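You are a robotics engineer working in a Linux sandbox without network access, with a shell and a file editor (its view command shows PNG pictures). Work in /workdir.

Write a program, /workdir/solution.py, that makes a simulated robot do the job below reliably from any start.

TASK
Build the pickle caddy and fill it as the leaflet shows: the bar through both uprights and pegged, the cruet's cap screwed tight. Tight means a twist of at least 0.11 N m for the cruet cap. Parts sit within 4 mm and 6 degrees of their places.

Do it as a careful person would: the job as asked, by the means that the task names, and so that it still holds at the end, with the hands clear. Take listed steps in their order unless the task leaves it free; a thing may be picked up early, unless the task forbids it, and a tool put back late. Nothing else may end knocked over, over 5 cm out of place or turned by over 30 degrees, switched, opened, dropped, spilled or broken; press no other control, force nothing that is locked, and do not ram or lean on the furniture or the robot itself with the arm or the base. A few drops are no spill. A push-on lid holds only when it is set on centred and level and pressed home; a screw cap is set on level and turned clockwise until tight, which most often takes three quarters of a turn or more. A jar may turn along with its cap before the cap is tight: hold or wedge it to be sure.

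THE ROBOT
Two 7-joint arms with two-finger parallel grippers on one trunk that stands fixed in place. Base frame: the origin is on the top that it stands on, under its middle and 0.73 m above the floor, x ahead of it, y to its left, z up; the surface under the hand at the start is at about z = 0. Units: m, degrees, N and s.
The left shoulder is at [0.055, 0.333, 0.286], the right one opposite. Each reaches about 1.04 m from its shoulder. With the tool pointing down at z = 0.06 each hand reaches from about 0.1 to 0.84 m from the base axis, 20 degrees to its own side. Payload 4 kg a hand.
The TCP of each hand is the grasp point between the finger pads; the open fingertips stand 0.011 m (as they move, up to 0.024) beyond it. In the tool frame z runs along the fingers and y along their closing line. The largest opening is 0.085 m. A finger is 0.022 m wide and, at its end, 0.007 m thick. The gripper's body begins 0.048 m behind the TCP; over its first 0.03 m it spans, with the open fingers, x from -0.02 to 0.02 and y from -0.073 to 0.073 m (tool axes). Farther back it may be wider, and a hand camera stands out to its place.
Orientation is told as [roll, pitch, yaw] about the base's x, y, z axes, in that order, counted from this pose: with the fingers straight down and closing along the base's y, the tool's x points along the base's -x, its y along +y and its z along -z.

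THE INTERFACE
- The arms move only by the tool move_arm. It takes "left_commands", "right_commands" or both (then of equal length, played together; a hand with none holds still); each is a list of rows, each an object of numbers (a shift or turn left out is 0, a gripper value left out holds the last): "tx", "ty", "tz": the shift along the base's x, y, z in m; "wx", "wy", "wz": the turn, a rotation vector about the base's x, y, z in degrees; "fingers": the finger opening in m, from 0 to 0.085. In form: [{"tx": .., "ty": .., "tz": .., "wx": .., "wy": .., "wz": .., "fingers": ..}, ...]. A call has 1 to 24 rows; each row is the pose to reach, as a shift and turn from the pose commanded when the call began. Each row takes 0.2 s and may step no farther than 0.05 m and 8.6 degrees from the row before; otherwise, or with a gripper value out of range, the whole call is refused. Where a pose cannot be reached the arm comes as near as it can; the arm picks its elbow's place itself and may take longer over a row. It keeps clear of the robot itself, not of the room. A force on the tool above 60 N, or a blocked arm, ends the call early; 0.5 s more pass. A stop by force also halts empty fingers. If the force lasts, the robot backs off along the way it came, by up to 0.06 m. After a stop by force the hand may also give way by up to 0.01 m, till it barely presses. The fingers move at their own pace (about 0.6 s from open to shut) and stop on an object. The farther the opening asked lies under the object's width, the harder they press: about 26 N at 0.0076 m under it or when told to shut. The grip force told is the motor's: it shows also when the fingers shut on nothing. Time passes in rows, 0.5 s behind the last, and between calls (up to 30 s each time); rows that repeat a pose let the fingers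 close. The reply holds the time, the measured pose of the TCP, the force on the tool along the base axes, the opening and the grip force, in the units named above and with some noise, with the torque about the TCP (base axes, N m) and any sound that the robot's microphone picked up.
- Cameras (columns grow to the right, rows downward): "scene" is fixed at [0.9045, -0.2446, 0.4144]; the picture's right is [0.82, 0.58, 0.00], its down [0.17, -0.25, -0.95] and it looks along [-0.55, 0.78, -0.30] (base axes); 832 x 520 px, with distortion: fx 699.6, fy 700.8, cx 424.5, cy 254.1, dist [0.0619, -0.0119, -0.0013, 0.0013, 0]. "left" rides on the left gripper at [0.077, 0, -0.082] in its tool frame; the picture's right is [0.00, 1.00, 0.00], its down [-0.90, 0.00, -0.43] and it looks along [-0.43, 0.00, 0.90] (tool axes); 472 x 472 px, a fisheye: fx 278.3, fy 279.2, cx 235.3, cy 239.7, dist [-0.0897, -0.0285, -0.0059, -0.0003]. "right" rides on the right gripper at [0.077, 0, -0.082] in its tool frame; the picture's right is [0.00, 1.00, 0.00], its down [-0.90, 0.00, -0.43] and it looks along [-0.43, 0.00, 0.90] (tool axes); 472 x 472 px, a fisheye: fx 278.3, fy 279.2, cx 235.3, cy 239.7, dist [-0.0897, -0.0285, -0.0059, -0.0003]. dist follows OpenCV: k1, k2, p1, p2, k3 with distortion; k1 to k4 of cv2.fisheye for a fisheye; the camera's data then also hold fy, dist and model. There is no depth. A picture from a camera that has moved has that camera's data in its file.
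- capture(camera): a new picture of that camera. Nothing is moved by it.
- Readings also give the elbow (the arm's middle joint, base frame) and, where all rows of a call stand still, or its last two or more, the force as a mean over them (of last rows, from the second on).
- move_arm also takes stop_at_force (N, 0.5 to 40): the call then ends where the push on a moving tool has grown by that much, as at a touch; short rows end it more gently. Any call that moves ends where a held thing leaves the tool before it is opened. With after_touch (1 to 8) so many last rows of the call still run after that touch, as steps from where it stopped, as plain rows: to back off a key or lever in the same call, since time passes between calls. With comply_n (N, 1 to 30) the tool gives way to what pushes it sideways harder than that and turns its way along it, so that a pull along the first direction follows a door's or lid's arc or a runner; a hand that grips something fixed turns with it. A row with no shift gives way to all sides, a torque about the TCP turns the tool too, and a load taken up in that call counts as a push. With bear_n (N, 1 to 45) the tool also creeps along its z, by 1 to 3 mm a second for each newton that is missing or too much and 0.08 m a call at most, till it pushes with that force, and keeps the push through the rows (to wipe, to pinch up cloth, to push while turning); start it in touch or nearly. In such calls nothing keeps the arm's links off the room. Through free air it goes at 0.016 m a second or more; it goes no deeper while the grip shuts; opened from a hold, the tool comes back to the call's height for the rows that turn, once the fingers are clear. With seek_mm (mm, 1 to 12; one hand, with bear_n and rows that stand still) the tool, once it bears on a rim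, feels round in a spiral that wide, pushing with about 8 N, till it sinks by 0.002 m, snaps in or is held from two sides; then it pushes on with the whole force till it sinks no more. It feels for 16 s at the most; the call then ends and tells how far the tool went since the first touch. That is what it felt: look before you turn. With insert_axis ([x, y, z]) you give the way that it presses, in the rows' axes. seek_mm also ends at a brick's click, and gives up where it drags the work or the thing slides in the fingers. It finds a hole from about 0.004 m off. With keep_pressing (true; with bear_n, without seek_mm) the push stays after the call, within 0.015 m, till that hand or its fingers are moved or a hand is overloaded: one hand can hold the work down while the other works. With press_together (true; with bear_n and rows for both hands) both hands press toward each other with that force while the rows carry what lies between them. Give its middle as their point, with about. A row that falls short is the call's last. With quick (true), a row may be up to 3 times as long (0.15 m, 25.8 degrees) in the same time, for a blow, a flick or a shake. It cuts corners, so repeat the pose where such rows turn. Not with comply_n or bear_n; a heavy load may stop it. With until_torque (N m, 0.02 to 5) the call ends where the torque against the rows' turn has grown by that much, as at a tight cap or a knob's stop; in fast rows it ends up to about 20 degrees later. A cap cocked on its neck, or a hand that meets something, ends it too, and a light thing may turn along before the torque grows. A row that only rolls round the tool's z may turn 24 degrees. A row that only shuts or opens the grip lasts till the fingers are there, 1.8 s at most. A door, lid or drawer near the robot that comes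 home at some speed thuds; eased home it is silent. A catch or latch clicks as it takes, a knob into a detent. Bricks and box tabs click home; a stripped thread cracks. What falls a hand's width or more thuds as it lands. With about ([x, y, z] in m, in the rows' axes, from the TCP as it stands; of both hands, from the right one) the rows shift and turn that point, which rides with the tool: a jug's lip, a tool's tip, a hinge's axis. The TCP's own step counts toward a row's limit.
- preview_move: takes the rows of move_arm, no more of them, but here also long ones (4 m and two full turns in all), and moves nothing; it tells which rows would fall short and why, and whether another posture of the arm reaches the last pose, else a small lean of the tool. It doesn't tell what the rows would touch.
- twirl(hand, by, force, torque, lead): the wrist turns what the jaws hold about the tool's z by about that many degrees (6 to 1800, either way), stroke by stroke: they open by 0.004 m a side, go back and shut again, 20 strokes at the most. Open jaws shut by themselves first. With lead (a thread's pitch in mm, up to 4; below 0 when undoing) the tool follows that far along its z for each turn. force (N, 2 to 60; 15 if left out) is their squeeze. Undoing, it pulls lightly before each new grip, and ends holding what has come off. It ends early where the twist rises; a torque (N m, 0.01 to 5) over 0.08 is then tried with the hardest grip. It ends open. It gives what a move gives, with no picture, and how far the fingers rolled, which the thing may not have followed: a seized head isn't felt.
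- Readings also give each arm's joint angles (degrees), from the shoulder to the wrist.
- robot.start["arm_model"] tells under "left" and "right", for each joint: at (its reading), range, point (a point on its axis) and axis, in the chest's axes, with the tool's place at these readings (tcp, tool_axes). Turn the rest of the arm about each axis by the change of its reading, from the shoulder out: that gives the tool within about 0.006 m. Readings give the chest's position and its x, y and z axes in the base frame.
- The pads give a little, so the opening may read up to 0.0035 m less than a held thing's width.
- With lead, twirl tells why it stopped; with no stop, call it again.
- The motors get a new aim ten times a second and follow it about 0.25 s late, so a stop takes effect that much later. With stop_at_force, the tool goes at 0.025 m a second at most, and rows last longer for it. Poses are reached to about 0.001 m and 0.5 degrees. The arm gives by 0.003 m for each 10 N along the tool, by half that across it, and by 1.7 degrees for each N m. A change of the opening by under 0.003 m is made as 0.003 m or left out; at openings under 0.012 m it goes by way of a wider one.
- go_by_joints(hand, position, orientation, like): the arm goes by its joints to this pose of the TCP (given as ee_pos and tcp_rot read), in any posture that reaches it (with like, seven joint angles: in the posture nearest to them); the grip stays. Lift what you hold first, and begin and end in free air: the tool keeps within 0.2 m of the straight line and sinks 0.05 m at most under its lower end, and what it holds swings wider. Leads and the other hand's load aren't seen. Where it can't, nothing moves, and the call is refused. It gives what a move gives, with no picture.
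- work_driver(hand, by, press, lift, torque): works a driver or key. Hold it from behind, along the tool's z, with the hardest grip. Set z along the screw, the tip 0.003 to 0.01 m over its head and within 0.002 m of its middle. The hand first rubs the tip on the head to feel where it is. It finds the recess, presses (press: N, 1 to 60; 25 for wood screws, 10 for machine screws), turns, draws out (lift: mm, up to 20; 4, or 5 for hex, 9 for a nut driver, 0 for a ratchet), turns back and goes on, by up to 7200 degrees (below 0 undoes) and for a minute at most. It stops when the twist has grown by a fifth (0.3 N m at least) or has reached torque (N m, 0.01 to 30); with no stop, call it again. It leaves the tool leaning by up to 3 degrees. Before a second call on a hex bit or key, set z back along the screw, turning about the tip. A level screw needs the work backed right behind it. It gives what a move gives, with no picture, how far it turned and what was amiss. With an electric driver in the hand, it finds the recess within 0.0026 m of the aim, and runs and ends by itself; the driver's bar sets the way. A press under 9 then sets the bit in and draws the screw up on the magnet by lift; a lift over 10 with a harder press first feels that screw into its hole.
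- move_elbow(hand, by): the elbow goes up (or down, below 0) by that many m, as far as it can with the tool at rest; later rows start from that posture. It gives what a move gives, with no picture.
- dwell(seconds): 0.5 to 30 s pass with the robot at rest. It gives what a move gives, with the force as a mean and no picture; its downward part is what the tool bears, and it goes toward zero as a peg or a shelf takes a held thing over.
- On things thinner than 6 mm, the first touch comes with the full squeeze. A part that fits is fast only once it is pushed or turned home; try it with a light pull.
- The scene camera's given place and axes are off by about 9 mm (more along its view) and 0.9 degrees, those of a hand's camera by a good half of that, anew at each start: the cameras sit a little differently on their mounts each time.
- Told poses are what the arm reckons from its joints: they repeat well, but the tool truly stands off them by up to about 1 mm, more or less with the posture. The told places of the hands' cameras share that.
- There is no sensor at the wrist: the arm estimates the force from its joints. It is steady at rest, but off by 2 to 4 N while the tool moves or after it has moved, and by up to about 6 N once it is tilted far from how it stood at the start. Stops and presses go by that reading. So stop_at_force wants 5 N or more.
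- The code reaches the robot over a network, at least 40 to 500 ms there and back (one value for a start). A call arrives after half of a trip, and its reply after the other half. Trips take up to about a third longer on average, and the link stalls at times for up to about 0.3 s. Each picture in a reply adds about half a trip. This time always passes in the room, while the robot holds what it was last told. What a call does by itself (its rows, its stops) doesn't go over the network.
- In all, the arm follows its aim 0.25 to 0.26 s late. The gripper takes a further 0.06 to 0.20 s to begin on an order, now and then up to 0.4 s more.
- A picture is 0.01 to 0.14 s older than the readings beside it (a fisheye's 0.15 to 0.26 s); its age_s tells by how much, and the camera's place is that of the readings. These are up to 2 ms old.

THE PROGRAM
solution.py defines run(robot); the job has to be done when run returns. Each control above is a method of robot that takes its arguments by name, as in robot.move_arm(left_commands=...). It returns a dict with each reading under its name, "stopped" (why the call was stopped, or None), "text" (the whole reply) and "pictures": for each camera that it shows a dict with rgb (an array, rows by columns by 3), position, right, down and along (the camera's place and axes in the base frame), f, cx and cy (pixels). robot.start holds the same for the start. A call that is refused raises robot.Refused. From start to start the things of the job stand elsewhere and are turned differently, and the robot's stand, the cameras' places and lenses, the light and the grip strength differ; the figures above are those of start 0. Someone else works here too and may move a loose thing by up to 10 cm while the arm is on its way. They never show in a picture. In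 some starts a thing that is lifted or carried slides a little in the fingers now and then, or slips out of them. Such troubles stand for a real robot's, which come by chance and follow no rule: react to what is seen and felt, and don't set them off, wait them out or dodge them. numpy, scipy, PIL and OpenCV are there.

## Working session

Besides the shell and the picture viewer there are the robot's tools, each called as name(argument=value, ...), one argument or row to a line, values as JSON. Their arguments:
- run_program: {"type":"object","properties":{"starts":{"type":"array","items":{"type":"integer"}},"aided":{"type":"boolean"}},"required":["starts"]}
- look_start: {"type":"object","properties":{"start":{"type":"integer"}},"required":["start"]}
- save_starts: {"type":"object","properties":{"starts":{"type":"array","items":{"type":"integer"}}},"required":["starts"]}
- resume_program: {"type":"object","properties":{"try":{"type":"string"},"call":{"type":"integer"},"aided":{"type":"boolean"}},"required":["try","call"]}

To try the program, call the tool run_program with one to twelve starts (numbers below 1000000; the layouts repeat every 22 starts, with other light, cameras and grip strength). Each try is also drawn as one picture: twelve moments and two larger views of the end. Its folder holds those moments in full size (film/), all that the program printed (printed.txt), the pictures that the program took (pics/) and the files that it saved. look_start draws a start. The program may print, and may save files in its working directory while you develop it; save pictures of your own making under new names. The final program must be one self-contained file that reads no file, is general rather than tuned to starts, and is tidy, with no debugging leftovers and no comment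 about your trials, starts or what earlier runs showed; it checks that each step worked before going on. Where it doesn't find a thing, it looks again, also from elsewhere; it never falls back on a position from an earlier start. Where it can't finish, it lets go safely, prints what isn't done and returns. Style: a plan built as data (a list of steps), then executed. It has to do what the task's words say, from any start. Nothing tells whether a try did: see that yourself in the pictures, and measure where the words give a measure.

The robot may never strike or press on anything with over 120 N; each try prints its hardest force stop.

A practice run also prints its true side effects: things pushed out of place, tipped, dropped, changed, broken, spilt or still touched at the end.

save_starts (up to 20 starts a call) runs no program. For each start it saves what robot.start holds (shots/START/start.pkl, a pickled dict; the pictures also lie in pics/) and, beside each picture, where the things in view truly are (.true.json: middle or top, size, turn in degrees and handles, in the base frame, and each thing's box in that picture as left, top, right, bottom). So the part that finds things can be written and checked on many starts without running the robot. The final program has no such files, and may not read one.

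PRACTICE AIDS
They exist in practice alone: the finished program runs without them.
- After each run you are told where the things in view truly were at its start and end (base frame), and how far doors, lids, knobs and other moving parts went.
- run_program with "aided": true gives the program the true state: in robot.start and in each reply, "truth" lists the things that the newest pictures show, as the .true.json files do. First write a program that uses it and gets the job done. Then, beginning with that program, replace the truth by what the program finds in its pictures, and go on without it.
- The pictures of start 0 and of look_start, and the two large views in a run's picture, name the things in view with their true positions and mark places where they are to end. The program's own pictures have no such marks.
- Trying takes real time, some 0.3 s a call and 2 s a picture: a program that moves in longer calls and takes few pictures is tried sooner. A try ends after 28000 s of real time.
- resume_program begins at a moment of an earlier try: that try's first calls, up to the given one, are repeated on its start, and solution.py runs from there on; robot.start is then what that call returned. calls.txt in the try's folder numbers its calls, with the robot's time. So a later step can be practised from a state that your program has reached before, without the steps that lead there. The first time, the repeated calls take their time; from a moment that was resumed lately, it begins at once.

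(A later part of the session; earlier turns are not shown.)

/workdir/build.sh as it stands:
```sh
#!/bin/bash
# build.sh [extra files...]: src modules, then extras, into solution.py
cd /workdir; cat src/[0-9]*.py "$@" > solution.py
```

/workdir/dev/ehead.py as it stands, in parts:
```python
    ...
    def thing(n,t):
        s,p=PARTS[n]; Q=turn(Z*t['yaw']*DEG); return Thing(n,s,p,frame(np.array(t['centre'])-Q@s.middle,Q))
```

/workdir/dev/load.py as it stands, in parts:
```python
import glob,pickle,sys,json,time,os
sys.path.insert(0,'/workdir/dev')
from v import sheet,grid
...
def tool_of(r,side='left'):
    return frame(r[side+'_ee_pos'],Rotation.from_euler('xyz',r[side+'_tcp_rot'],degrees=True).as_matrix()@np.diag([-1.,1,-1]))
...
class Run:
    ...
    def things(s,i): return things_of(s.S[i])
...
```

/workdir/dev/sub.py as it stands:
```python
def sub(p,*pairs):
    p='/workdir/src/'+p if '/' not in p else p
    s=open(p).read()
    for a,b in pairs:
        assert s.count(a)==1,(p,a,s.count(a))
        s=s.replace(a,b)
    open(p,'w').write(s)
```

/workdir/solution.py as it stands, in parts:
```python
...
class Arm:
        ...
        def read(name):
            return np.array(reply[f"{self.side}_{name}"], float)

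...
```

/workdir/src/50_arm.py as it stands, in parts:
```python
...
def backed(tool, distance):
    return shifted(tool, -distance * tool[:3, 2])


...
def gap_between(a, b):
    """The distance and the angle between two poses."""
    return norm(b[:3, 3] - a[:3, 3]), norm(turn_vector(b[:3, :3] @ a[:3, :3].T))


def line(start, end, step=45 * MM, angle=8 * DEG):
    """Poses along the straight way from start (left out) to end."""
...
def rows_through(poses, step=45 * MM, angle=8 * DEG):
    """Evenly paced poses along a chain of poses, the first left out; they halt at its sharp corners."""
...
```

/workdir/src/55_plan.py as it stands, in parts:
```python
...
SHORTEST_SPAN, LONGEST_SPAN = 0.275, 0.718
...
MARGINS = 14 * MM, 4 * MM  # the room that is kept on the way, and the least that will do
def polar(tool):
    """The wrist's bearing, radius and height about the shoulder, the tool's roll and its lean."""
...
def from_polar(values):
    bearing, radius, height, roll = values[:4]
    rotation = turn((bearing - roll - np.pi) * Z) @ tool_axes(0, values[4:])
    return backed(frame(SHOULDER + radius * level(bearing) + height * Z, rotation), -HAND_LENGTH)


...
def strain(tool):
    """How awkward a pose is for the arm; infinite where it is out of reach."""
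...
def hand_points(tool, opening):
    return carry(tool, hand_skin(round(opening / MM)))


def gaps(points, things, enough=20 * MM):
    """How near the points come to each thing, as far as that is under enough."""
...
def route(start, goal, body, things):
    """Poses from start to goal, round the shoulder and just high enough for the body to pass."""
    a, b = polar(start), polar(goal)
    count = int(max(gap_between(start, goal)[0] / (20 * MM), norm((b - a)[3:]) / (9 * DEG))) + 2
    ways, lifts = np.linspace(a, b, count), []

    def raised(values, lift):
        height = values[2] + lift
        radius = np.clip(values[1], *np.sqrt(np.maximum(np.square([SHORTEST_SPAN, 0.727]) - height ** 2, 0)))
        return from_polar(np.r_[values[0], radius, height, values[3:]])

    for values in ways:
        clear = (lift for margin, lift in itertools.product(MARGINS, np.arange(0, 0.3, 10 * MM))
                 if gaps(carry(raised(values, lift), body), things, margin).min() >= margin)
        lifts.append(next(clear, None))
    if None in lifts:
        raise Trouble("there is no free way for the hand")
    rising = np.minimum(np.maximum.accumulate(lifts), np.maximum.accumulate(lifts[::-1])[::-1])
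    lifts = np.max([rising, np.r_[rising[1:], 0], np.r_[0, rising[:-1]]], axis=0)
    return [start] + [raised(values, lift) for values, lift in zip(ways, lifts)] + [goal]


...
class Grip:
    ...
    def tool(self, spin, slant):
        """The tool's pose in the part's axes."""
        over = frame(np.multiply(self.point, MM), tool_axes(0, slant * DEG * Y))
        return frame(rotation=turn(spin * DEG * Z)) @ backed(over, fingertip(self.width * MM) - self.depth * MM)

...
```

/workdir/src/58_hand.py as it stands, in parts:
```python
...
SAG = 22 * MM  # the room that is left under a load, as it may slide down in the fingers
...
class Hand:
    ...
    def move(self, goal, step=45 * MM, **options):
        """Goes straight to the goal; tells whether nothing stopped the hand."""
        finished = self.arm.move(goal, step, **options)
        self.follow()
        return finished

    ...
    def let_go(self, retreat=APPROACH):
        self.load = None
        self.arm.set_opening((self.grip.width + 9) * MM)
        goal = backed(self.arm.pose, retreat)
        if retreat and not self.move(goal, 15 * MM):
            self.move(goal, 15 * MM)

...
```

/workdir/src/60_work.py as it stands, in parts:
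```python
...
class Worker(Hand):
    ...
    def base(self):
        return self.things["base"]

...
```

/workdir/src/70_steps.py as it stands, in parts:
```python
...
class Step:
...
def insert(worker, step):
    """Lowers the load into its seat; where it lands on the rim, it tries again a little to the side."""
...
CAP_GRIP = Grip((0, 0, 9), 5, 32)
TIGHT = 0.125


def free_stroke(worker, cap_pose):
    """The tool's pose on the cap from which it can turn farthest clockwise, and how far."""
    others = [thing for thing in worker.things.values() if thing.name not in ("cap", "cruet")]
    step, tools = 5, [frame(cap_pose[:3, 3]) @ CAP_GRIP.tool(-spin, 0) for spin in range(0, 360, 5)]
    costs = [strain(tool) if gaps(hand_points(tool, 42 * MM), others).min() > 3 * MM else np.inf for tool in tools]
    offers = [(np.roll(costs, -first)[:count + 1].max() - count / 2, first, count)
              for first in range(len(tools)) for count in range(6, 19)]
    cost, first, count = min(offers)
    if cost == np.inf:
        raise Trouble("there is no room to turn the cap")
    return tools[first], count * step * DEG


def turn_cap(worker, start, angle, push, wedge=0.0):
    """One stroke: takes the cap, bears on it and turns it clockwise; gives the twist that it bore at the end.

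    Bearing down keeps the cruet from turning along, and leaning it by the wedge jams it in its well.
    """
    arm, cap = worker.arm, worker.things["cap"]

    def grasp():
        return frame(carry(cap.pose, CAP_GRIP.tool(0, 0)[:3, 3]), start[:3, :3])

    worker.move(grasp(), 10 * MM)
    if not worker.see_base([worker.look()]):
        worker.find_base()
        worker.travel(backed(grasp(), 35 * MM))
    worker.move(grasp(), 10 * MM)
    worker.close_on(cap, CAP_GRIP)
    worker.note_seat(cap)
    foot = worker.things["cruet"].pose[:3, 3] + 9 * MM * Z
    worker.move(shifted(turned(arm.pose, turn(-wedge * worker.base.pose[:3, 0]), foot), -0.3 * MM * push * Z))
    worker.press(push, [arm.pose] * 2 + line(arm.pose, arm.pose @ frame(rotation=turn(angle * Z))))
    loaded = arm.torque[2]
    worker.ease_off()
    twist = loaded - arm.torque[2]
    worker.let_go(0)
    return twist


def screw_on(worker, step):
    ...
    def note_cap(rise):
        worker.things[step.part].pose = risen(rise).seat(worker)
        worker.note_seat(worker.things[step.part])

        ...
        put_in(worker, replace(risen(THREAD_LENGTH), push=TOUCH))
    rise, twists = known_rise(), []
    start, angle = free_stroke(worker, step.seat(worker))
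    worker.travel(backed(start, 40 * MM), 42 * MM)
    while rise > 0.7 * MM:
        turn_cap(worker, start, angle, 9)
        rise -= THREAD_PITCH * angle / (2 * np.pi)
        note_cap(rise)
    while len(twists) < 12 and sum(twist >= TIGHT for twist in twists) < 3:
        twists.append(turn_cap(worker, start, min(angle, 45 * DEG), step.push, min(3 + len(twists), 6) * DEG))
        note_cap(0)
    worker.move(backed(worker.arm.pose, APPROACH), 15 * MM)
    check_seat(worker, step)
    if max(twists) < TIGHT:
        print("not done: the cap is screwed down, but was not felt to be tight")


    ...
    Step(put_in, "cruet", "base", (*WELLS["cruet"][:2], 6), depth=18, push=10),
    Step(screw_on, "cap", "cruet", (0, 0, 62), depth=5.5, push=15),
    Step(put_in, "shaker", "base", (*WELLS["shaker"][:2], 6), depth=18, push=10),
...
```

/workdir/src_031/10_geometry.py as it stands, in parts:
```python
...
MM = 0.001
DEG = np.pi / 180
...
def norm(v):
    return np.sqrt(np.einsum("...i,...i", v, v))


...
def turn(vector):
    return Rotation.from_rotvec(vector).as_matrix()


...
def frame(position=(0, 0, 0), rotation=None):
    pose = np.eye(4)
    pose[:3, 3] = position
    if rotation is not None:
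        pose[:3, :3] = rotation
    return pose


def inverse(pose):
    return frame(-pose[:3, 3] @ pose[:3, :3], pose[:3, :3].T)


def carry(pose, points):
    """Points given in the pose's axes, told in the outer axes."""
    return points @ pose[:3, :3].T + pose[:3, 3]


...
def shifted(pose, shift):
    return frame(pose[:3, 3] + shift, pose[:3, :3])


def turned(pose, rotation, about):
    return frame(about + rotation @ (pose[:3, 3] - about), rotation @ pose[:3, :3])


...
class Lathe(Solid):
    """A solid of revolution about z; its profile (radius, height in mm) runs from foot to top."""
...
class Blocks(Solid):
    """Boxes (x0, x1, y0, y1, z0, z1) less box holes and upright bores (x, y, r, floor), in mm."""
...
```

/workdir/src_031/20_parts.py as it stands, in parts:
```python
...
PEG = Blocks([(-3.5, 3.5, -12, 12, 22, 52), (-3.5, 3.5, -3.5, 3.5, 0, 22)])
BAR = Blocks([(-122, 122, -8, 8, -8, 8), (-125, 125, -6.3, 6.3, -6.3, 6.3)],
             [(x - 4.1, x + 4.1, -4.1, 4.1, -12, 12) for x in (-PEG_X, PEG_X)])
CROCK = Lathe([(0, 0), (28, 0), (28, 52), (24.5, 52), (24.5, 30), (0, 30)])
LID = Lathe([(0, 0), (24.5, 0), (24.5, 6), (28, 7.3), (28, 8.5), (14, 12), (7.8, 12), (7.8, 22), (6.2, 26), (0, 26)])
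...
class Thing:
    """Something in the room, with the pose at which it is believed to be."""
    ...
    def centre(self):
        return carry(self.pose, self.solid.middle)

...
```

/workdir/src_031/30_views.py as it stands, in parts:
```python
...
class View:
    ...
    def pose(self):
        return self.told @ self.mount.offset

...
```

```bash
cd /workdir/dev && cp -r ../src ../src_033 && cat > /tmp/e.py <<'EOF'
import sys; sys.path.insert(0,'/workdir/dev')
from sub import sub
sub('70_steps.py',
('''TIGHT = 0.125

''','''TIGHT = 0.125
WEDGES = np.radians([9, 12, 12, 12, 12, 12, 12, 12])

'''),
('''def free_stroke(worker, cap_pose):
    """The tool's pose on the cap from which it can turn farthest clockwise, and how far."""
    others = [thing for thing in worker.things.values() if thing.name not in ("cap", "cruet")]
    step, tools = 5, [frame(cap_pose[:3, 3]) @ CAP_GRIP.tool(-spin, 0) for spin in range(0, 360, 5)]
    costs = [strain(tool) if gaps(hand_points(tool, 42 * MM), others).min() > 3 * MM else np.inf for tool in tools]
''','''def wedged(worker, tool, wedge):
    """The pose of a tool that holds the cap, once it has leant the cruet outward in its well by that angle."""
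    return turned(tool, turn(-wedge * worker.base.pose[:3, 0]), worker.things["cruet"].pose[:3, 3] + 9 * MM * Z)


def free_stroke(worker, cap_pose):
    """The tool's pose on the cap from which it can turn farthest clockwise, and how far."""
    def cost_of(tool):
        return strain(tool) if gaps(hand_points(tool, 42 * MM), others).min() > 3 * MM else np.inf

    others = [thing for thing in worker.things.values() if thing.name not in ("cap", "cruet")]
    step, tools = 5, [frame(cap_pose[:3, 3]) @ CAP_GRIP.tool(-spin, 0) for spin in range(0, 360, 5)]
    costs = [max(cost_of(tool), cost_of(wedged(worker, tool, WEDGES.max()))) for tool in tools]
'''),
('''    foot = worker.things["cruet"].pose[:3, 3] + 9 * MM * Z
    worker.move(shifted(turned(arm.pose, turn(-wedge * worker.base.pose[:3, 0]), foot), -0.3 * MM * push * Z))
''','''    worker.move(shifted(wedged(worker, arm.pose, wedge), -0.3 * MM * push * Z))
'''),
('''    twist = loaded - arm.torque[2]
    worker.let_go(0)
''','''    twist = loaded - arm.torque[2]
    if wedge:
        worker.move(wedged(worker, arm.pose, -wedge))
    worker.let_go(0)
'''),
('''    while len(twists) < 12 and sum(twist >= TIGHT for twist in twists) < 3:
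        twists.append(turn_cap(worker, start, min(angle, 45 * DEG), step.push, min(3 + len(twists), 6) * DEG))
        note_cap(0)
''','''    for wedge in WEDGES:
        twists.append(turn_cap(worker, start, min(angle, 45 * DEG), step.push, wedge))
        note_cap(0)
        if sum(twist >= TIGHT for twist in twists) == 3:
            break
'''),
('depth=5.5, push=15)','depth=5.5, push=13)'))
sub('20_parts.py',
('''CROCK = Lathe(''','''UNDER_BAR = Blocks([(-125, 125, -8, 8, -140, 0)])
CROCK = Lathe('''))
sub('55_plan.py',
('''    """Poses from start to goal, round the shoulder and just high enough for the body to pass."""
    a, b = polar(start), polar(goal)
    count = int(max(gap_between(start, goal)[0] / (20 * MM), norm((b - a)[3:]) / (9 * DEG))) + 2
    ways, lifts = np.linspace(a, b, count), []

    def raised(values, lift):
        height = values[2] + lift
        radius = np.clip(values[1], *np.sqrt(np.maximum(np.square([SHORTEST_SPAN, 0.727]) - height ** 2, 0)))
        return from_polar(np.r_[values[0], radius, height, values[3:]])

    for values in ways:
        clear = (lift for margin, lift in itertools.product(MARGINS, np.arange(0, 0.3, 10 * MM))
                 if gaps(carry(raised(values, lift), body), things, margin).min() >= margin)
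''','''    """Poses from start to goal, round the shoulder, never under the bar, and just high enough for the body to pass."""
    def in_the_open(tool):
        poses = (backed(tool, distance) for distance in np.arange(0, 0.12, 10 * MM))
        return next((pose for pose in poses if gaps(carry(pose, body), roofed).min() > MARGINS[1]), tool)

    def raised(values, lift):
        height = values[2] + lift
        radius = np.clip(values[1], *np.sqrt(np.maximum(np.square([SHORTEST_SPAN, 0.727]) - height ** 2, 0)))
        return from_polar(np.r_[values[0], radius, height, values[3:]])

    roofed = [Thing("under the bar", UNDER_BAR, pose=thing.pose) for thing in things
              if thing.solid is BAR and thing.centre[2] > 0.1]
    first, last = in_the_open(start), in_the_open(goal)
    a, b = polar(first), polar(last)
    count = int(max(gap_between(first, last)[0] / (20 * MM), norm((b - a)[3:]) / (9 * DEG))) + 2
    ways, lifts = np.linspace(a, b, count), []
    for values in ways:
        clear = (lift for margin, lift in itertools.product(MARGINS, np.arange(0, 0.3, 10 * MM))
                 if gaps(carry(raised(values, lift), body), things + roofed, margin).min() >= margin)
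'''),
('''    return [start] + [raised(values, lift) for values, lift in zip(ways, lifts)] + [goal]''',
'''    return [start, first] + [raised(values, lift) for values, lift in zip(ways, lifts)] + [last, goal]'''))
EOF
python3 /tmp/e.py && cat load.py && cat ../src/10_geometry.py | sed -n 1,125p
```

```text
import glob,pickle,sys,json,time,os
sys.path.insert(0,'/workdir/dev')
from v import sheet,grid
exec(''.join(open(f).read() for f in sorted(glob.glob('/workdir/src/[0-9]*.py'))))
def tool_of(r,side='left'):
    return frame(r[side+'_ee_pos'],Rotation.from_euler('xyz',r[side+'_tcp_rot'],degrees=True).as_matrix()@np.diag([-1.,1,-1]))
TN={'caddy base':'base','white pickle crock':'white crock','blue pickle crock':'blue crock','soy cruet':'cruet','chilli shaker':'shaker','caddy upright':'upright','locking peg':'peg','carrying bar':'bar','white crock lid':'white lid','blue crock lid':'blue lid','cruet cap':'cap','pickle caddy leaflet':'leaflet','black board':'board'}
def truths(lists):
    T={}
    for L in lists:
        for t in L or []:
            if t['name'] in TN: T[(TN[t['name']],round(t['centre'][1],1) if TN[t['name']] in('upright','peg') else 0)]=t
    out={}
    for (n,_),t in sorted(T.items()):
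        if n in('upright','peg'): n=n+(' 2' if n+' 1' in out else ' 1')
        out[n]=t
    return out
def true_thing(n,t):
    s,p=PARTS[n]; R=turn(Z*t['yaw']*DEG)
    return Thing(n,s,p,frame(np.array(t['centre'])-R@s.middle,R))
def survey_data(s):
    d=pickle.load(open(glob.glob(f'/workdir/runs/007_start{s}/log.pkl')[0],'rb')); m=Mount()
    V=[View(l['pic'],tool_of(l['read']),l['read']['left_opening'],m) for l in d['log']]
    return V,m,truths([d['start']['truth']]+[l['truth'] for l in d['log']])
SURV=[1,2,3,4,6,7,9,10,11,12,13,17]
def draw(v,things,box=None,scale=4,others=True,focus=None):
    im=cv2.resize(v.rgb,None,fx=scale,fy=scale,interpolation=cv2.INTER_CUBIC)
    for t in things:
        o=Outline(v,t,[x for x in things if x is not t] if others else [])
        if len(o):
            for p,r in zip(v.pixels(carry(t.pose,o.points)),o.rim): cv2.circle(im,tuple(np.rint((p+0.5)*scale-0.5).astype(int)),1,(0,255,0) if r else (0,255,255),-1)
    if box:
        c=v.pixels(things[0].centre if focus is None else focus)*scale; h=box*scale//2
        im=cv2.copyMakeBorder(im,2*h,2*h,2*h,2*h,0); c=np.clip(c,-h,472*scale+h).astype(int)+2*h
        im=im[c[1]-h:c[1]+h,c[0]-h:c[0]+h]
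    return im
def calls(run):
    f=open(sorted(glob.glob(f'/workdir/runs/{run}*/calls.pkl'))[0],'rb'); out=[]
    while True:
        try: out.append(pickle.load(f))
        except Exception: return out
def run_views(run,m=None,cam='left'):
    m=m or Mount(); V={}; last=None
    for i,(n,kw,r) in enumerate(calls(run)):
        if isinstance(r,str): continue
        if 'left_ee_pos' in r: last=r
        if n=='capture' and kw['camera']==cam:
            V[i]=View(r['pictures'][cam],tool_of(last,cam),last[cam+'_opening'],m); V[i].truth=r.get('truth')
    return V,m
def states(run):
    f=open(sorted(glob.glob(f'/workdir/runs/{run}*/states.pkl'))[0],'rb'); out={}
    while True:
        try: k,v=pickle.load(f); out[k]=v
        except EOFError: return out
def things_of(st):
    out={}
    for k,(n,p) in st['things'].items():
        so,pa=PARTS[n] if n in PARTS else ({'table':TABLE,'column':COLUMN,'board':BOARD,'leaflet':LEAFLET_STAND}.get(n) or RACKS[PARTS[k[8:]][0]],'black')
        out[k]=Thing(n,so,pa,np.array(p))
    return out
class Run:
    def __init__(s,run):
        s.C=calls(run); s.S=states(run); s.m=Mount(); s.caps=[i for i,c in enumerate(s.C) if c[0]=='capture']; s.m.offset=s.S[s.caps[-1]]['mount']
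    def view(s,i):
        r=s.C[i][2]; last=s.C[i-1][2]; v=View(r['pictures']['left'],tool_of(last),last['left_opening'],s.m); v.truth=r.get('truth'); return v
    def things(s,i): return things_of(s.S[i])
    def after(s,i): return things_of(s.S[s.caps[min(s.caps.index(i)+1,len(s.caps)-1)]])
    def truth(s,i,t):
        c=[x for x in s.C[i][2].get('truth') or [] if TN.get(x['name'])==t.name.rstrip(' 12')]
        return min(c,key=lambda x:norm(t.centre-x['centre'])) if c else None
"""Builds the pickle caddy with the left arm and fills it as its leaflet shows.

The parts are found by fitting their known shapes to pictures of the hand camera. The job is
the list PLAN at the end of this file; each step is planned, carried out and checked in turn.
Lengths are in metres and angles in radians, but for tables that say otherwise.
"""
import functools
import itertools
from dataclasses import dataclass, field, replace

import cv2
import numpy as np
from scipy.spatial.transform import Rotation

MM = 0.001
DEG = np.pi / 180
X, Y, Z = np.eye(3)


class Trouble(Exception):
    """An attempt at a step did not work out."""


# ---------------------------------------------------------------- geometry

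def norm(v):
    return np.sqrt(np.einsum("...i,...i", v, v))


def unit(v):
    v = np.asarray(v, float)
    return v / np.maximum(norm(v)[..., None], 1e-12)


def turn(vector):
    return Rotation.from_rotvec(vector).as_matrix()


def turn_vector(rotation):
    return Rotation.from_matrix(rotation).as_rotvec()


def swing(a, b):
    """The smallest rotation that takes direction a to direction b."""
    axis = np.cross(a, b)
    if norm(axis) < 1e-9:
        axis = np.cross(a, X if abs(a[0]) < 0.9 else Y)
    return turn(unit(axis) * angle_between(a, b))


def angle_between(a, b):
    return np.arctan2(norm(np.cross(a, b)), np.dot(a, b))


def wrap(angle):
    return (angle + np.pi) % (2 * np.pi) - np.pi


def frame(position=(0, 0, 0), rotation=None):
    pose = np.eye(4)
    pose[:3, 3] = position
    if rotation is not None:
        pose[:3, :3] = rotation
    return pose


def inverse(pose):
    return frame(-pose[:3, 3] @ pose[:3, :3], pose[:3, :3].T)


def carry(pose, points):
    """Points given in the pose's axes, told in the outer axes."""
    return points @ pose[:3, :3].T + pose[:3, 3]


def local(pose, points):
    """Points given in the outer axes, told in the pose's axes."""
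    return (points - pose[:3, 3]) @ pose[:3, :3]


def shifted(pose, shift):
    return frame(pose[:3, 3] + shift, pose[:3, :3])


def turned(pose, rotation, about):
    return frame(about + rotation @ (pose[:3, 3] - about), rotation @ pose[:3, :3])


def heading(direction):
    return np.arctan2(direction[1], direction[0])


def level(angle):
    return np.array([np.cos(angle), np.sin(angle), 0.0])


def tilt_of(pose):
    return angle_between(pose[:3, 2], Z)


def spread(low, high, step):
    """Evenly spaced middles of the pieces into which low..high is cut."""
    count = max(1, int(np.ceil((high - low) / step)))
    return low + (np.arange(count) + 0.5) * (high - low) / count


# ---------------------------------------------------------------- solids

class Solid:
    """A shape with a bounding box (low, high), a signed distance, skin points and edges."""
    low = high = skin = None
    round = False

    @property
    def middle(self):
        return (self.low + self.high) / 2

    @property
    def radius(self):
        return norm(self.high - self.low) / 2

    def cuts(self, starts, directions, near, far, depth=0.15 * MM):
        """Which rays pass through the solid between the distances near and far."""
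        slopes = np.where(np.abs(directions) < 1e-9, 1e-9, directions)
        a, b = (self.low + depth - starts) / slopes, (self.high - depth - starts) / slopes
```

```bash
cd /workdir/dev && export OMP_NUM_THREADS=1 OPENBLAS_NUM_THREADS=1 && cat > t44.py <<'EOF'
from load import *
for run,call in (('033_start77',732),('033_start80',674),('033_start84',753)):
    R=Run(run); cap=max(c for c in R.caps if c<call); T=R.things(cap)
    name=[k for k in T if k.startswith('peg') and k not in R.S[cap]['seats'] and T[k].pose[2,3]<0.06 and norm(T[k].centre-tool_of(R.C[call-2][2])[:3,3])<0.06][0]
    take=tool_of(R.C[call-2][2]); inh=inverse(take)@T[name].pose; start=tool_of(R.C[call-1][2])
    row=R.C[call][1]['left_commands'][-1]; goal=frame(start[:3,3]+[row['tx'],row['ty'],row['tz']],turn(np.radians([row['wx'],row['wy'],row['wz']]))@start[:3,:3])
    load=carry(inh,PEG.skin); real=np.vstack([hand_points(frame(),0.024),load]); body=np.vstack([real,load-SAG*start[2,:3],load-SAG*goal[2,:3]])
    others=[t for k,t in T.items() if k!=name]
    old=[frame(start[:3,3]+[r['tx'],r['ty'],r['tz']],turn(np.radians([r['wx'],r['wy'],r['wz']]))@start[:3,:3]) for r in R.C[call][1]['left_commands']]
    t0=time.time(); new=rows_through(route(start,goal,body,others)); dt=time.time()-t0
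    for tag,rows in (('old',old),('new',new)):
        rows=[start]+rows
        fine=[p for a,b in zip(rows,rows[1:]) for p in line(a,b,3*MM,2*DEG)]
        print(run,tag,len(rows),'least gap to bar %.1f, to all %.1f'%(min(gaps(carry(p,real),[T['bar']]).min() for p in fine)/MM,min(gaps(carry(p,real),others).min() for p in fine)/MM),'max strain %.1f'%max(strain(p) for p in rows),'%.2fs'%dt)
EOF
python3 t44.py
```

```text
033_start77 old 23 least gap to bar -7.3, to all -7.3 max strain 0.1 0.13s
033_start77 new 22 least gap to bar 10.6, to all 6.1 max strain inf 0.13s
033_start80 old 25 least gap to bar -5.2, to all -5.2 max strain 0.2 0.16s
033_start80 new 25 least gap to bar 16.7, to all 8.8 max strain 0.3 0.16s
033_start84 old 23 least gap to bar -6.8, to all -6.8 max strain inf 0.16s
033_start84 new 23 least gap to bar 11.4, to all 8.5 max strain inf 0.16s
```

```bash
cd /workdir && for f in runs/0{27,28,30,31,33}_start*/log.txt; do grep -B3 "slipped out" $f | grep -q . || continue; awk -v f=$(basename $(dirname $f)) '/DROP/{d=NR} /^TAKE .* T[0-9.]+ /{tk=$0} /left the tool/{l=$0} /slipped out/{ if (NR-d>4 || d==0) print f, substr($0,18,14), "|", substr(tk,6,34), "|", substr(l,1,48), substr(l,index(l,"stopped in"),18)}' $f; done | cut -c1-190
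```

```text
028_start37 bar slipped ou | bar (241.9 669.2 20.0) T0.0 err(-0 |   #535 move 19  t902 (289.9 605.7 137.9) (0.2 0. stopped in row 6 (
028_start40 bar slipped ou | bar (214.5 664.5 20.0) T0.0 err(-0 |   #540 move 19  t858 (271.9 609.6 103.4) (0.2 0. stopped in row 4 (
030_start60 cruet slipped  | cruet (496.9 295.6 49.0) T0.0 err( |   #220 move 15  t358 (497.2 343.4 164.1) (0.4 9. stopped in row 4 (
030_start61 cap slipped ou | cruet (374.0 329.5 49.1) T0.0 err( |   #330 move R 11  t595 (280.5 321.7 82.2) (-0.3  stopped in row 6 (
030_start64 cruet slipped  | cruet (359.1 328.1 49.0) T0.0 err( |   #240 move 21  t413 (386.0 454.4 119.6) (-0.1 9 stopped in row 7 (
031_start62 peg 1 slipped  | peg 1 (429.7 951.7 38.1) T0.6 err( |   #544 move 17  t918 (461.8 714.7 212.0) (0.0 10 stopped in row 9 (
031_start73 white lid slip | white lid (343.8 280.8 25.0) T0.0  |   #190 move 23  t321 (390.1 433.0 149.6) (0.0 0. stopped in row 7 (
033_start75 blue lid slipp | blue lid (263.9 913.0 25.1) T0.0 e |   #198 move 5  t310 (264.9 913.5 75.6) (0.2 0.4  stopped in row 5 (
033_start80 peg 1 slipped  | peg 1 (294.9 668.2 27.8) T125.6 er |   #674 move 24  t1060 (223.9 653.6 130.6) (-0.5  stopped in row 24 
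033_start83 blue crock sli | blue crock (512.1 854.8 38.0) T0.0 |   #143 move 23  t277 (482.3 763.7 183.5) (0.0 -1 stopped in row 8 (
033_start86 cap slipped ou | cap (335.8 596.8 98.6) T22.2 err(- |   #483 move 15  t714 (359.8 505.4 208.9) (-8.2 1 stopped in row 7 (
```

```bash
cd /workdir && grep -n "TROUBLE\|LOCATE\|SET_RIGHT\|TAKE\|GET_HELP\|DRAG\|DROP\|====" runs/033_start81/log.txt | sed -n '/STEP peg 1/,$p' | cut -c1-170 | head -50; sed -n '/SURVEY/,/STEP/p' runs/033_start81/log.txt | grep peg
```

```text
778:==== STEP peg 1 call 575 t970
794:LOCATE 0.79 peg 1 (470.2 359.1 38.3) T0.3 err(0.2 -0.9 0.3) trueT0 yawerr-0.0 sc(79 79 21 15) cpu0
795:TAKE peg 1 cost2.0 grip[0, 0, 44] tilt0 roll3>33
802:TAKE peg 1 (470.1 359.0 38.3) T0.1 err(0.1 -1.0 0.3) trueT0 yawerr0.3 sc(91 81) cpu0
806:DROP peg 1 row 7 of 11 (396.5 542.9 265.0)
808:!!!! TROUBLE the peg 1 slipped out of the fingers
826:LOCATE 0.25 peg 1 (421.9 510.0 38.0) T0.1 err(23.9 -60.0 -129.0) trueT122 yawerr-87.3 sc(9 21 6 5 1 1) cpu5
833:LOCATE 0.02 peg 1 (421.9 510.0 38.0) T0.1 err(23.9 -60.0 -129.0) trueT122 yawerr-87.3 sc(1 0 2 0 0 0) cpu3
866:LOCATE 0.83 peg 1 (469.7 938.6 37.7) T1.6 err(-0.3 -1.4 -0.3) trueT0 yawerr-0.5 sc(62 56 63 64 81 58) cpu5
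873:LOCATE 0.73 peg 1 (470.4 938.5 38.1) T0.2 err(0.4 -1.5 0.1) trueT0 yawerr-2.3 sc(71 71 73) cpu0
874:SET_RIGHT peg 1
875:GET_HELP False peg 1 (470.4 938.5 38.1) T0.2 err(0.4 -1.5 0.1) trueT0 yawerr-2.3 sc() cpu1
876:GET_HELP False peg 1 (470.4 938.5 38.1) T0.2 err(0.4 -1.5 0.1) trueT0 yawerr-2.3 sc() cpu1
877:DRAG peg 1 (470.4 938.5 38.1) T0.2 err(0.4 -1.5 0.1) trueT0 yawerr-2.3
884:DRAG True peg 1 (466.5 908.7 38.1) T0.2 err(-3.5 -31.3 0.1) trueT0 yawerr-2.3 sc() cpu2
891:LOCATE 0.75 peg 1 (470.4 937.6 37.0) T5.0 err(0.4 -1.4 -1.0) trueT5 yawerr-1.3 sc(63 66 78 77 58 80) cpu3
892:SET_RIGHT peg 1
893:GET_HELP False peg 1 (470.4 937.6 37.0) T5.0 err(0.4 -1.4 -1.0) trueT5 yawerr-1.3 sc() cpu1
894:GET_HELP False peg 1 (470.4 937.6 37.0) T5.0 err(0.4 -1.4 -1.0) trueT5 yawerr-1.3 sc() cpu1
895:DRAG peg 1 (470.4 937.6 37.0) T5.0 err(0.4 -1.4 -1.0) trueT5 yawerr-1.3
903:DRAG True peg 1 (396.5 907.0 37.0) T5.0 err(-73.5 -32.0 -1.0) trueT5 yawerr-1.3 sc() cpu1
910:LOCATE 0.59 peg 1 (469.9 937.6 38.4) T162.3 err(-1.1 -1.4 0.4) trueT5 yawerr-0.9 sc(68 53 62 41 45 40) cpu4
917:LOCATE 0.60 peg 1 (471.2 935.3 38.0) T0.2 err(0.2 -3.7 0.0) trueT5 yawerr-1.7 sc(45 42 53 54 79 79) cpu3
918:SET_RIGHT peg 1
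919:GET_HELP False peg 1 (471.2 935.3 38.0) T0.2 err(0.2 -3.7 0.0) trueT5 yawerr-1.7 sc() cpu1
920:GET_HELP False peg 1 (471.2 935.3 38.0) T0.2 err(0.2 -3.7 0.0) trueT5 yawerr-1.7 sc() cpu1
921:DRAG peg 1 (471.2 935.3 38.0) T0.2 err(0.2 -3.7 0.0) trueT5 yawerr-1.7
929:DRAG True peg 1 (397.3 904.7 38.0) T0.2 err(-73.7 -34.3 0.0) trueT5 yawerr-1.7 sc() cpu1
936:LOCATE 0.55 peg 1 (471.6 938.2 36.4) T10.1 err(2.6 -0.8 -1.6) trueT6 yawerr0.4 sc(52 60 27 53 46 51) cpu4
943:LOCATE 0.77 peg 1 (469.8 937.4 38.4) T6.8 err(0.8 -1.6 0.4) trueT6 yawerr-0.5 sc(77 77 24) cpu0
944:SET_RIGHT peg 1
945:GET_HELP False peg 1 (469.8 937.4 38.4) T6.8 err(0.8 -1.6 0.4) trueT6 yawerr-0.5 sc() cpu0
946:GET_HELP False peg 1 (469.8 937.4 38.4) T6.8 err(0.8 -1.6 0.4) trueT6 yawerr-0.5 sc() cpu0
947:DRAG peg 1 (469.8 937.4 38.4) T6.8 err(0.8 -1.6 0.4) trueT6 yawerr-0.5
955:DRAG True peg 1 (395.8 906.8 38.4) T6.8 err(-73.2 -32.2 0.4) trueT6 yawerr-0.5 sc() cpu0
962:LOCATE 0.65 peg 1 (472.4 937.7 37.3) T10.0 err(2.4 -1.3 -0.7) trueT6 yawerr0.7 sc(57 64 74 26 29 61) cpu4
969:LOCATE 0.78 peg 1 (470.0 937.3 38.3) T6.1 err(0.0 -1.7 0.3) trueT6 yawerr-0.5 sc(78 78 22) cpu0
970:!!!! TROUBLE the peg 1 could not be set right
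988:LOCATE 0.75 peg 1 (470.1 937.3 38.9) T6.1 err(0.1 -1.7 0.9) trueT6 yawerr-0.3 sc(75 75 20) cpu0
989:SET_RIGHT peg 1
990:GET_HELP False peg 1 (470.1 937.3 38.9) T6.1 err(0.1 -1.7 0.9) trueT6 yawerr-0.3 sc() cpu1
991:GET_HELP False peg 1 (470.1 937.3 38.9) T6.1 err(0.1 -1.7 0.9) trueT6 yawerr-0.3 sc() cpu1
992:DRAG peg 1 (470.1 937.3 38.9) T6.1 err(0.1 -1.7 0.9) trueT6 yawerr-0.3
1000:DRAG True peg 1 (396.2 906.7 38.9) T6.1 err(-73.8 -32.3 0.9) trueT6 yawerr-0.3 sc() cpu1
1007:LOCATE 0.59 peg 1 (474.5 939.2 25.4) T19.1 err(5.5 0.2 -12.6) trueT6 yawerr0.1 sc(51 73 36 40 58 49) cpu2
1014:LOCATE 0.75 peg 1 (468.8 937.2 39.6) T6.2 err(-0.2 -1.8 1.6) trueT6 yawerr-1.3 sc(29 30 37 80 61 44) cpu4
1015:SET_RIGHT peg 1
1016:GET_HELP False peg 1 (468.8 937.2 39.6) T6.2 err(-0.2 -1.8 1.6) trueT6 yawerr-1.3 sc() cpu1
1017:GET_HELP False peg 1 (468.8 937.2 39.6) T6.2 err(-0.2 -1.8 1.6) trueT6 yawerr-1.3 sc() cpu1
1018:DRAG peg 1 (468.8 937.2 39.6) T6.2 err(-0.2 -1.8 1.6) trueT6 yawerr-1.3
    peg 1 (470.4 360.3 38.0) T0.0 err(0.4 0.3 -0.0) trueT0 yawerr-2.2
    peg 2 (470.8 940.5 38.0) T0.1 err(0.8 0.5 -0.0) trueT0 yawerr-2.2 sc(23 13 18 14 14 87) cpu49
```

```bash
cd /workdir && cat src/40_find.py
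```

```text
# ---------------------------------------------------------------- finding things

MAP_CELL = 3 * MM
BASE_AREA = np.array([[-0.12], [0.12]])


def ground(points, others):
    """The height of what lies under the points: the table, the board or the base."""
    height = np.zeros(points.shape[:-1])
    for slab in (other for other in others if other.solid in (BOARD, BASE)):
        over = np.all(np.abs(local(slab.pose, points)[..., :2]) < slab.solid.high[:2], axis=-1)
        height[over] = np.maximum(height[over], slab.pose[2, 3] + slab.solid.high[2])
    return height


def settled(solid, rotations, spot, others):
    """For each rotation, the pose in which the solid touches the ground with its middle over the spot."""
    middle = solid.skin.mean(axis=0)
    points = np.einsum("kij,nj->kni", rotations, solid.skin - middle) + (spot[0], spot[1], 0)
    heights = (ground(points, others) - points[..., 2]).max(axis=1)
    return [frame((spot[0], spot[1], z) - rotation @ middle, rotation) for z, rotation in zip(heights, rotations)]


def landed(thing, others):
    """The pose in which the thing ends if it falls straight down."""
    pose, fall = thing.pose, -2 * MM * Z
    while pose[2, 3] > 0 and gaps(carry(pose, thing.solid.skin) + fall, others).min() > -1.5 * MM:
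        pose = shifted(pose, fall)
    return pose


def propped(solid, rotation, spot, others):
    """The lowest pose of a flat solid over the spot, where it may lean on an edge."""
    leans = np.array(list(itertools.product(np.arange(-16, 17, 2), np.arange(-16, 17, 2), [0])))
    poses = settled(solid, Rotation.from_rotvec(leans * DEG).as_matrix() @ rotation, spot, others)
    return min(poses, key=lambda pose: carry(pose, solid.skin.mean(axis=0))[2])


def plain_rests(solid):
    """The poses in which a solid stands or lies on the board."""
    if solid is BOARD:
        return [frame()]
    rotations = [np.eye(3)]
    if solid in (CRUET, SHAKER, UPRIGHT, PEG):
        rotations.append(turn(90 * DEG * Y))
    return [shifted(pose, BOARD_TOP * Z) for pose in settled(solid, np.array(rotations), (0, 0), [])]


def round_rests(solid, spot, others):
    """The poses in which a round solid over that spot tips no further."""
    poses = []
    for yaw in spread(0, np.pi, 18 * DEG):
        rotations = Rotation.from_rotvec(np.radians(np.arange(0, 360, 6))[:, None] * level(yaw)).as_matrix()
        ring = settled(solid, rotations, spot, others)
        heights = np.array([carry(pose, solid.skin.mean(axis=0))[2] for pose in ring])
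        lowest = np.min([np.roll(heights, k) for k in (-2, -1, 1, 2)], axis=0)
        poses += [pose for pose, stays in zip(ring, heights < lowest + 0.3 * MM) if stays]
    return poses


def telling_pixels(view, paint, others):
    """The pixels that show neither the hand, nor a known part, nor the floor beyond the table."""
    mask = view.past_hand.copy()
    for other in others:
        if other.solid is TABLE:
            mask *= 1 - view.paint("brown red") * (view.table_x > other.pose[0, 3] - 2 * MM)
        elif other.solid is BASE and other.paint != paint:
            continue
        elif other.name in PARTS and (other.centre - view.eye) @ view.pose[:3, 2] > 50 * MM:
            cv2.fillConvexPoly(mask, view.hull(other.skin), 0)
    return mask


def paint_map(views, masks, paint, points):
    """How well each point suits the paint, as a mean over the views."""
    total, weight = 0.0, 2.0
    for view, mask in zip(views, masks):
        pixels = view.pixels(points)
        seen = view.shows(pixels) * sample(mask, pixels) / np.maximum(norm(points - view.eye), 0.3) ** 2
        total, weight = total + seen * sample(view.paint(paint), pixels), weight + seen
    return (total / weight).astype(np.float32)


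def map_cells(area):
    xs, ys = np.meshgrid(*(np.arange(low, high, MAP_CELL) for low, high in area.T), indexing="ij")
    return np.stack([xs, ys, 0 * xs], axis=-1)


def table_edge(views, board):
    """The x at which the grey of the table ends in front of the board."""
    cells = map_cells(board.centre[:2] + np.array([[0.16, -0.36], [0.4, 0.36]]))
    grey = np.median(paint_map(views, [view.past_hand for view in views], "grey", cells), axis=1)
    return cells[np.argmax(np.cumsum(grey - 0.5)), 0, 0]


def leaflet_pose(views, board):
    """Where the leaflet leans behind the board."""
    feet = [(board.centre[0] - behind * MM, board.centre[1] + aside * MM, 0)
            for behind in (160, 180, 200) for aside in range(-150, 151, 25)]
    trials = [Thing("leaflet", LEAFLET, "grey", frame(foot, turn(LEAFLET_SLOPE * Y))) for foot in feet]
    return best((fit(trial, views, at_rest(trial), (), (9, 6, 4, 2.5, 2)), trial.pose) for trial in trials)[1]


def footprint_kernel(points):
    """Weights that reward paint just within the points' hull and punish it just outside."""
    half = int(norm(points).max() / MAP_CELL) + 7
    inside = np.zeros((2 * half + 1, 2 * half + 1), np.uint8)
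    hull = cv2.convexHull(np.rint(16 * (points[:, ::-1] / MAP_CELL + half)).astype(np.int32))
    cv2.fillConvexPoly(inside, hull, 1, shift=4)
    brush = cv2.getStructuringElement(cv2.MORPH_ELLIPSE, (11, 11))
    outer, inner = cv2.dilate(inside, brush) - inside, inside - cv2.erode(inside, brush)
    return (inner / inner.sum() - 0.85 * outer / outer.sum()).astype(np.float32)


def guesses(thing, views, area, others, count, floors=(TABLE, BOARD)):
    """Rough poses at which the paint seen from above suits the thing's footprint, best first."""
    cells, masks = map_cells(area), [telling_pixels(view, thing.paint, others) for view in views]
    cells[..., 2] = np.maximum(ground(cells, [other for other in others if other.solid in floors]) - BOARD_TOP, 0)
    solid, found = thing.solid, []
    for rest in plain_rests(solid):
        skin = carry(rest, solid.skin)
        low, high = np.percentile(skin[:, 2], (50, 85))
        image = np.minimum(*(paint_map(views, masks, thing.paint, cells + height * Z) for height in (low, high)))
        outline = skin[(skin[:, 2] > low - 15 * MM) & (skin[:, 2] < high + 15 * MM)]
        step = min(30 * DEG, 8 * MM / norm(outline[:, :2]).max())
        yaws = np.arange(-np.pi / 2, np.pi / 2, step)
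        if solid.round and tilt_of(rest) < DEG:
            yaws = yaws[:1]
        scores = np.array([cv2.filter2D(image, -1, footprint_kernel((outline @ turn(yaw * Z).T)[:, :2]),
                                        borderType=cv2.BORDER_REPLICATE) for yaw in yaws])
        peaks = scores.max(axis=0)
        if solid in RACKS and tilt_of(rest) < DEG:  # it stands only in a rack, and the racks are on the board
            peaks *= ground(cells, others) > 0
        for other in (other for other in others if other.solid not in floors):
            near = norm((cells - other.centre)[..., :2]) < other.solid.radius + 30 * MM
            peaks[near] *= other.distance(cells[near] + low * Z) > 0.7 * solid.high[:2].min()
        for _ in range(count):
            cell = np.unravel_index(peaks.argmax(), peaks.shape)
            found.append((peaks[cell], frame(cells[cell], turn(yaws[scores[:, cell[0], cell[1]].argmax()] * Z)) @ rest))
            peaks[norm(cells - cells[cell]) < min(solid.radius * 1.3, 60 * MM)] = 0
    found.sort(key=lambda guess: -guess[0])
    return [pose for score, pose in found[:count] if score > max(0.06, 0.4 * found[0][0])]


def outline_guesses(thing, views, base, count=12):
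    """Rough poses on the base at which the edges seen there suit the outline of a flat thing, whatever its paint."""
    rest = shifted(plain_rests(thing.solid)[-1], BASE.high[2] * Z)
    outline = carry(rest, thing.solid.lines[0])
    outline = outline[outline[:, 2] > outline[:, 2].max() - MM]
    cells, half = map_cells(base.centre[:2] + BASE_AREA), int(norm(outline[:, :2]).max() / MAP_CELL) + 1
    image, found = paint_map(views, [view.past_hand for view in views], "edge", cells + outline[0, 2] * Z), []
    for yaw in spread(0, 2 * np.pi, 3 * DEG):
        spots = (outline @ turn(yaw * Z).T)[:, :2] / MAP_CELL
        kernel = np.histogram2d(*spots.T, bins=np.arange(-half - 0.5, half + 1))[0]
        scores = cv2.filter2D(image, -1, kernel - cv2.GaussianBlur(kernel, (0, 0), 2), borderType=cv2.BORDER_CONSTANT)
        found.append((scores.max(), frame(cells.reshape(-1, 3)[scores.argmax()], turn(yaw * Z)) @ rest))
    return [pose for _, pose in sorted(found, key=lambda guess: -guess[0])[:count]]


def best_views(views, point, count=4):
    """The nearest views that show the point."""
    def shows(view):
        pixel = view.pixels(point[None])
        return view.shows(pixel)[0] and sample(view.past_hand, pixel)[0] > 0.5

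    return sorted(filter(shows, views), key=lambda view: norm(view.eye - point))[:count]


class Cover:
    """Tells for a pose how well a thing's silhouettes cover its paint and nothing else."""

    def __init__(self, thing, views, others):
        self.thing, self.views, self.images = thing, views, []
        for view in views:
            paint, distance = view.paint(thing.paint), norm(thing.centre - view.eye)
            image = (paint - 0.45) * view.past_hand
            for other in others:
                if other.name in PARTS and (other.centre - view.eye) @ view.pose[:3, 2] > 30 * MM:
                    within = cv2.fillConvexPoly(np.zeros_like(paint), view.hull(other.skin), 1) > 0
                    if within.any() and paint[within].mean() > 0.5:
                        image[within] = 0
            self.images.append(image * distance ** 2)

    def __call__(self, pose):
        total, points = 0.0, carry(pose, self.thing.solid.skin[::3])
        for view, image in zip(self.views, self.images):
            hull = view.hull(points)
            left, top = np.maximum(hull.min(axis=0)[0], 0)
            right, bottom = hull.max(axis=0)[0] + 1
            patch = image[top:max(bottom, top), left:max(right, left)]
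            if patch.size:
                total += np.sum(patch * cv2.fillConvexPoly(np.zeros_like(patch), hull - (left, top), 1))
        return total

    def slid(self, pose):
        """The pose, shifted over the ground to where it covers best."""
        for step in np.array([8, 6, 4, 2.5, 1.5]) * MM:
            pose = max([pose] + [shifted(pose, step * level(way)) for way in spread(0, 2 * np.pi, 61 * DEG)], key=self)
        return pose

    def freed(self, pose):
        """The pose, shifted and turned in any way to where it covers best."""
        solid, score = self.thing.solid, self(pose)
        for step in np.array([12, 12, 8, 8, 8, 5, 5, 5, 3, 3, 3, 2, 2]) * MM:
            for way in np.vstack([np.eye(6), -np.eye(6)]) * step:
                trial = shifted(turned(pose, turn(way[3:] / solid.radius), carry(pose, solid.middle)), way[:3])
                score, pose = best([(score, pose), (self(trial), trial)])
        return pose


def ways_to_lie(thing, views, others, thorough):
    """The poses near the thing's rough one that are worth a close fit."""
    solid, middle = thing.solid, thing.solid.skin.mean(axis=0)
    spot = carry(thing.pose, middle)
    if solid is BOARD:
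        return [thing.pose]
    cover = Cover(thing, views, others)
    if not solid.round:
        yaws = (0, 180) if solid is BASE or tilt_of(thing.pose) > DEG else (0, 60, 120) if solid is PEG else (0,)
        rotations = np.array([turn(yaw * DEG * Z) @ thing.pose[:3, :3] for yaw in yaws])
        if solid is BAR:
            rotations = np.array([turn(heading(thing.pose[:3, 0]) * Z) @ turn(roll * DEG * X) for roll in (0, 90)])
        poses = settled(solid, rotations, spot, [other for other in others if other.solid is BOARD])
        if solid in RACKS and tilt_of(thing.pose) > 45 * DEG:
            poses += [cover.slid(propped(solid, rotation, spot, others)) for rotation in rotations]
        elif solid is UPRIGHT:
            poses += [shifted(poses[0], aside * MM * poses[0][:3, 0]) for aside in (-6, 6)]
        return poses
    spot = carry(cover.slid(frame((spot[0], spot[1], ground(spot[None], others)[0]))), middle)
    chosen = [frame((spot[0], spot[1], ground(spot[None], others)[0]))]
    rests = sorted(round_rests(solid, spot, others), key=cover, reverse=True)
    count, fineness = (20, 0.4 * DEG) if thorough else (2, DEG)
    for low, high, apart in ((5, 45, 12), (45, 110, 50), (110, 181, 40))[:2 if solid in (CROCK, CRUET) else 3]:
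        kind = []
        for pose in (pose for pose in rests if low < tilt_of(pose) / DEG < high):
            if len(kind) < count and all(angle_between(pose[:3, 2], other[:3, 2]) > apart * fineness for other in kind):
                kind.append(pose)
        chosen += kind + [pose @ frame(2 * middle, turn(np.pi * X)) for pose in kind if solid is SHAKER and low == 45]
    return chosen[:1] + [cover.slid(pose) for pose in chosen[1:]]


def at_rest(thing):
    """How far a thing that rests in about this pose may differ from it."""
    if thing.solid in (BASE, BOARD, LEAFLET, BAR):
        return Belief(thing.pose, (20, 20, 0.01), (0.01, 0.01, 10))
    if not thing.solid.round and tilt_of(thing.pose) < 3 * DEG:
        return Belief(turned(thing.pose, swing(thing.pose[:3, 2], Z), thing.centre), (8, 8, 0.2), (0.4, 0.4, 15))
    if not thing.solid.round and abs(thing.pose[2, 0]) > np.cos(1.5 * DEG):
        return Belief(thing.pose, (8, 8, 0.2), (0.4, 0.4, 15))
    if tilt_of(thing.pose) < DEG or (abs(tilt_of(thing.pose) - 90 * DEG) < DEG and thing.solid in (CRUET, SHAKER)):
        return Belief(thing.pose, (8, 8, 0.05), (0.02, 0.02, 15))
    return Belief(thing.pose, (8, 8, 1.5), (5, 5, 15))


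def match(thing, views, others, thorough=False):
    """Fits the thing from a rough pose, whichever way it lies; tells how well that went, and the pose."""
    reaches = (9, 6, 4, 2.5, 2)
    if thing.solid not in (BASE, BOARD):
        views, reaches = best_views(views, thing.centre), (6, 4, 2.5, 2)
    trials = [thing.at(pose) for pose in ways_to_lie(thing, views, others, thorough)]
    results = [(fit(trial, views, at_rest(trial), others, reaches) - 0.25 * wrong_marks(trial, views, others),
                trial.pose) for trial in trials]
    return max(results, key=lambda result: result[0] - 0.04 * (tilt_of(result[1]) > DEG) - 0.03 * tilt_of(result[1]))


def search(thing, views, others, area, count=3, thorough=False):
    """Fits of the thing in the area, as pairs of how well it fits and its pose, best first."""
    results = [match(thing.at(pose), views, others, thorough) for pose in guesses(thing, views, area, others, count)]
    return sorted(results, key=lambda result: -result[0])


def search_base(thing, views, others, base):
    """Fits of the thing where it may have come to rest on the base."""
    if thing.paint != base.paint:
        poses = guesses(thing, views, base.centre[:2] + BASE_AREA, others, 2, (TABLE, BOARD, BASE))
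        poses = [pose for pose in poses if base.distance(pose[:3, 3]) < 25 * MM]
        return [match(thing.at(pose), views, others, True) for pose in poses]
    middle = thing.solid.skin.mean(axis=0)
    trials = [thing.at(propped(thing.solid, pose[:3, :3], carry(pose, middle), others))
              for pose in outline_guesses(thing, views, base)]
    return [(fit(trial, views, at_rest(trial), others), trial.pose) for trial in trials]


def tumbled(thing, views, others):
    """Fits a thing that may lean on anything and be turned in any way; tells how well that went, and the pose."""
    solid, cover, starts, results = thing.solid, Cover(thing, views, others), [], []
    centre = carry(cover.freed(thing.pose), solid.middle)
    poses = [frame(centre - rotation @ solid.middle, rotation) for rotation in Rotation.random(600, 0).as_matrix()]
    poses = [pose for pose in poses if solid not in (CROCK, CRUET) or tilt_of(pose) < 100 * DEG]
    for pose in [thing.pose] + sorted(poses, key=cover, reverse=True):
        angles = (gap_between(aligned(thing.at(pose), other), pose)[1] for other in starts)
        if len(starts) < 24 and all(angle > 25 * DEG for angle in angles):
            starts.append(pose)
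    for pose in starts:
        trial = thing.at(cover.freed(pose))
        score = fit(trial, views, Belief(trial.pose, (8, 8, 8), (15, 15, 15)), others, (8, 6, 4, 2.5, 2))
        unfounded = abs(gaps(trial.skin, others).min())
        score -= 0.25 * wrong_marks(trial, views, others) + 0.3 * ramp(unfounded, 2 * MM, 10 * MM)
        edges = sum(len(Outline(view, trial, others)) for view in views)
        results.append(((score - 0.25) * np.sqrt(edges) - 0.3 * tilt_of(trial.pose), (score, trial.pose)))
    return best(results)[1]


def missing(thing, view, others):
    """Whether the view shows none of the thing's paint where the thing should be in plain sight."""
    points = carry(thing.pose, thing.solid.skin[::max(1, len(thing.solid.skin) // 60)])
    points = points[view.shows(view.pixels(points)) & (norm(points - view.eye) < 0.45)]
    pixels = view.pixels(points[~view.hidden(points, view.hand + others, 3 * MM)])
    return len(pixels) > 35 and sample(view.paint(thing.paint), pixels).mean() < 0.1
```

```bash
cd /workdir && ./build.sh dev/trace.py && python3 -c "import ast;ast.parse(open('solution.py').read())" && awk 'length>120' src/*.py | wc -l
```

```text
0
```

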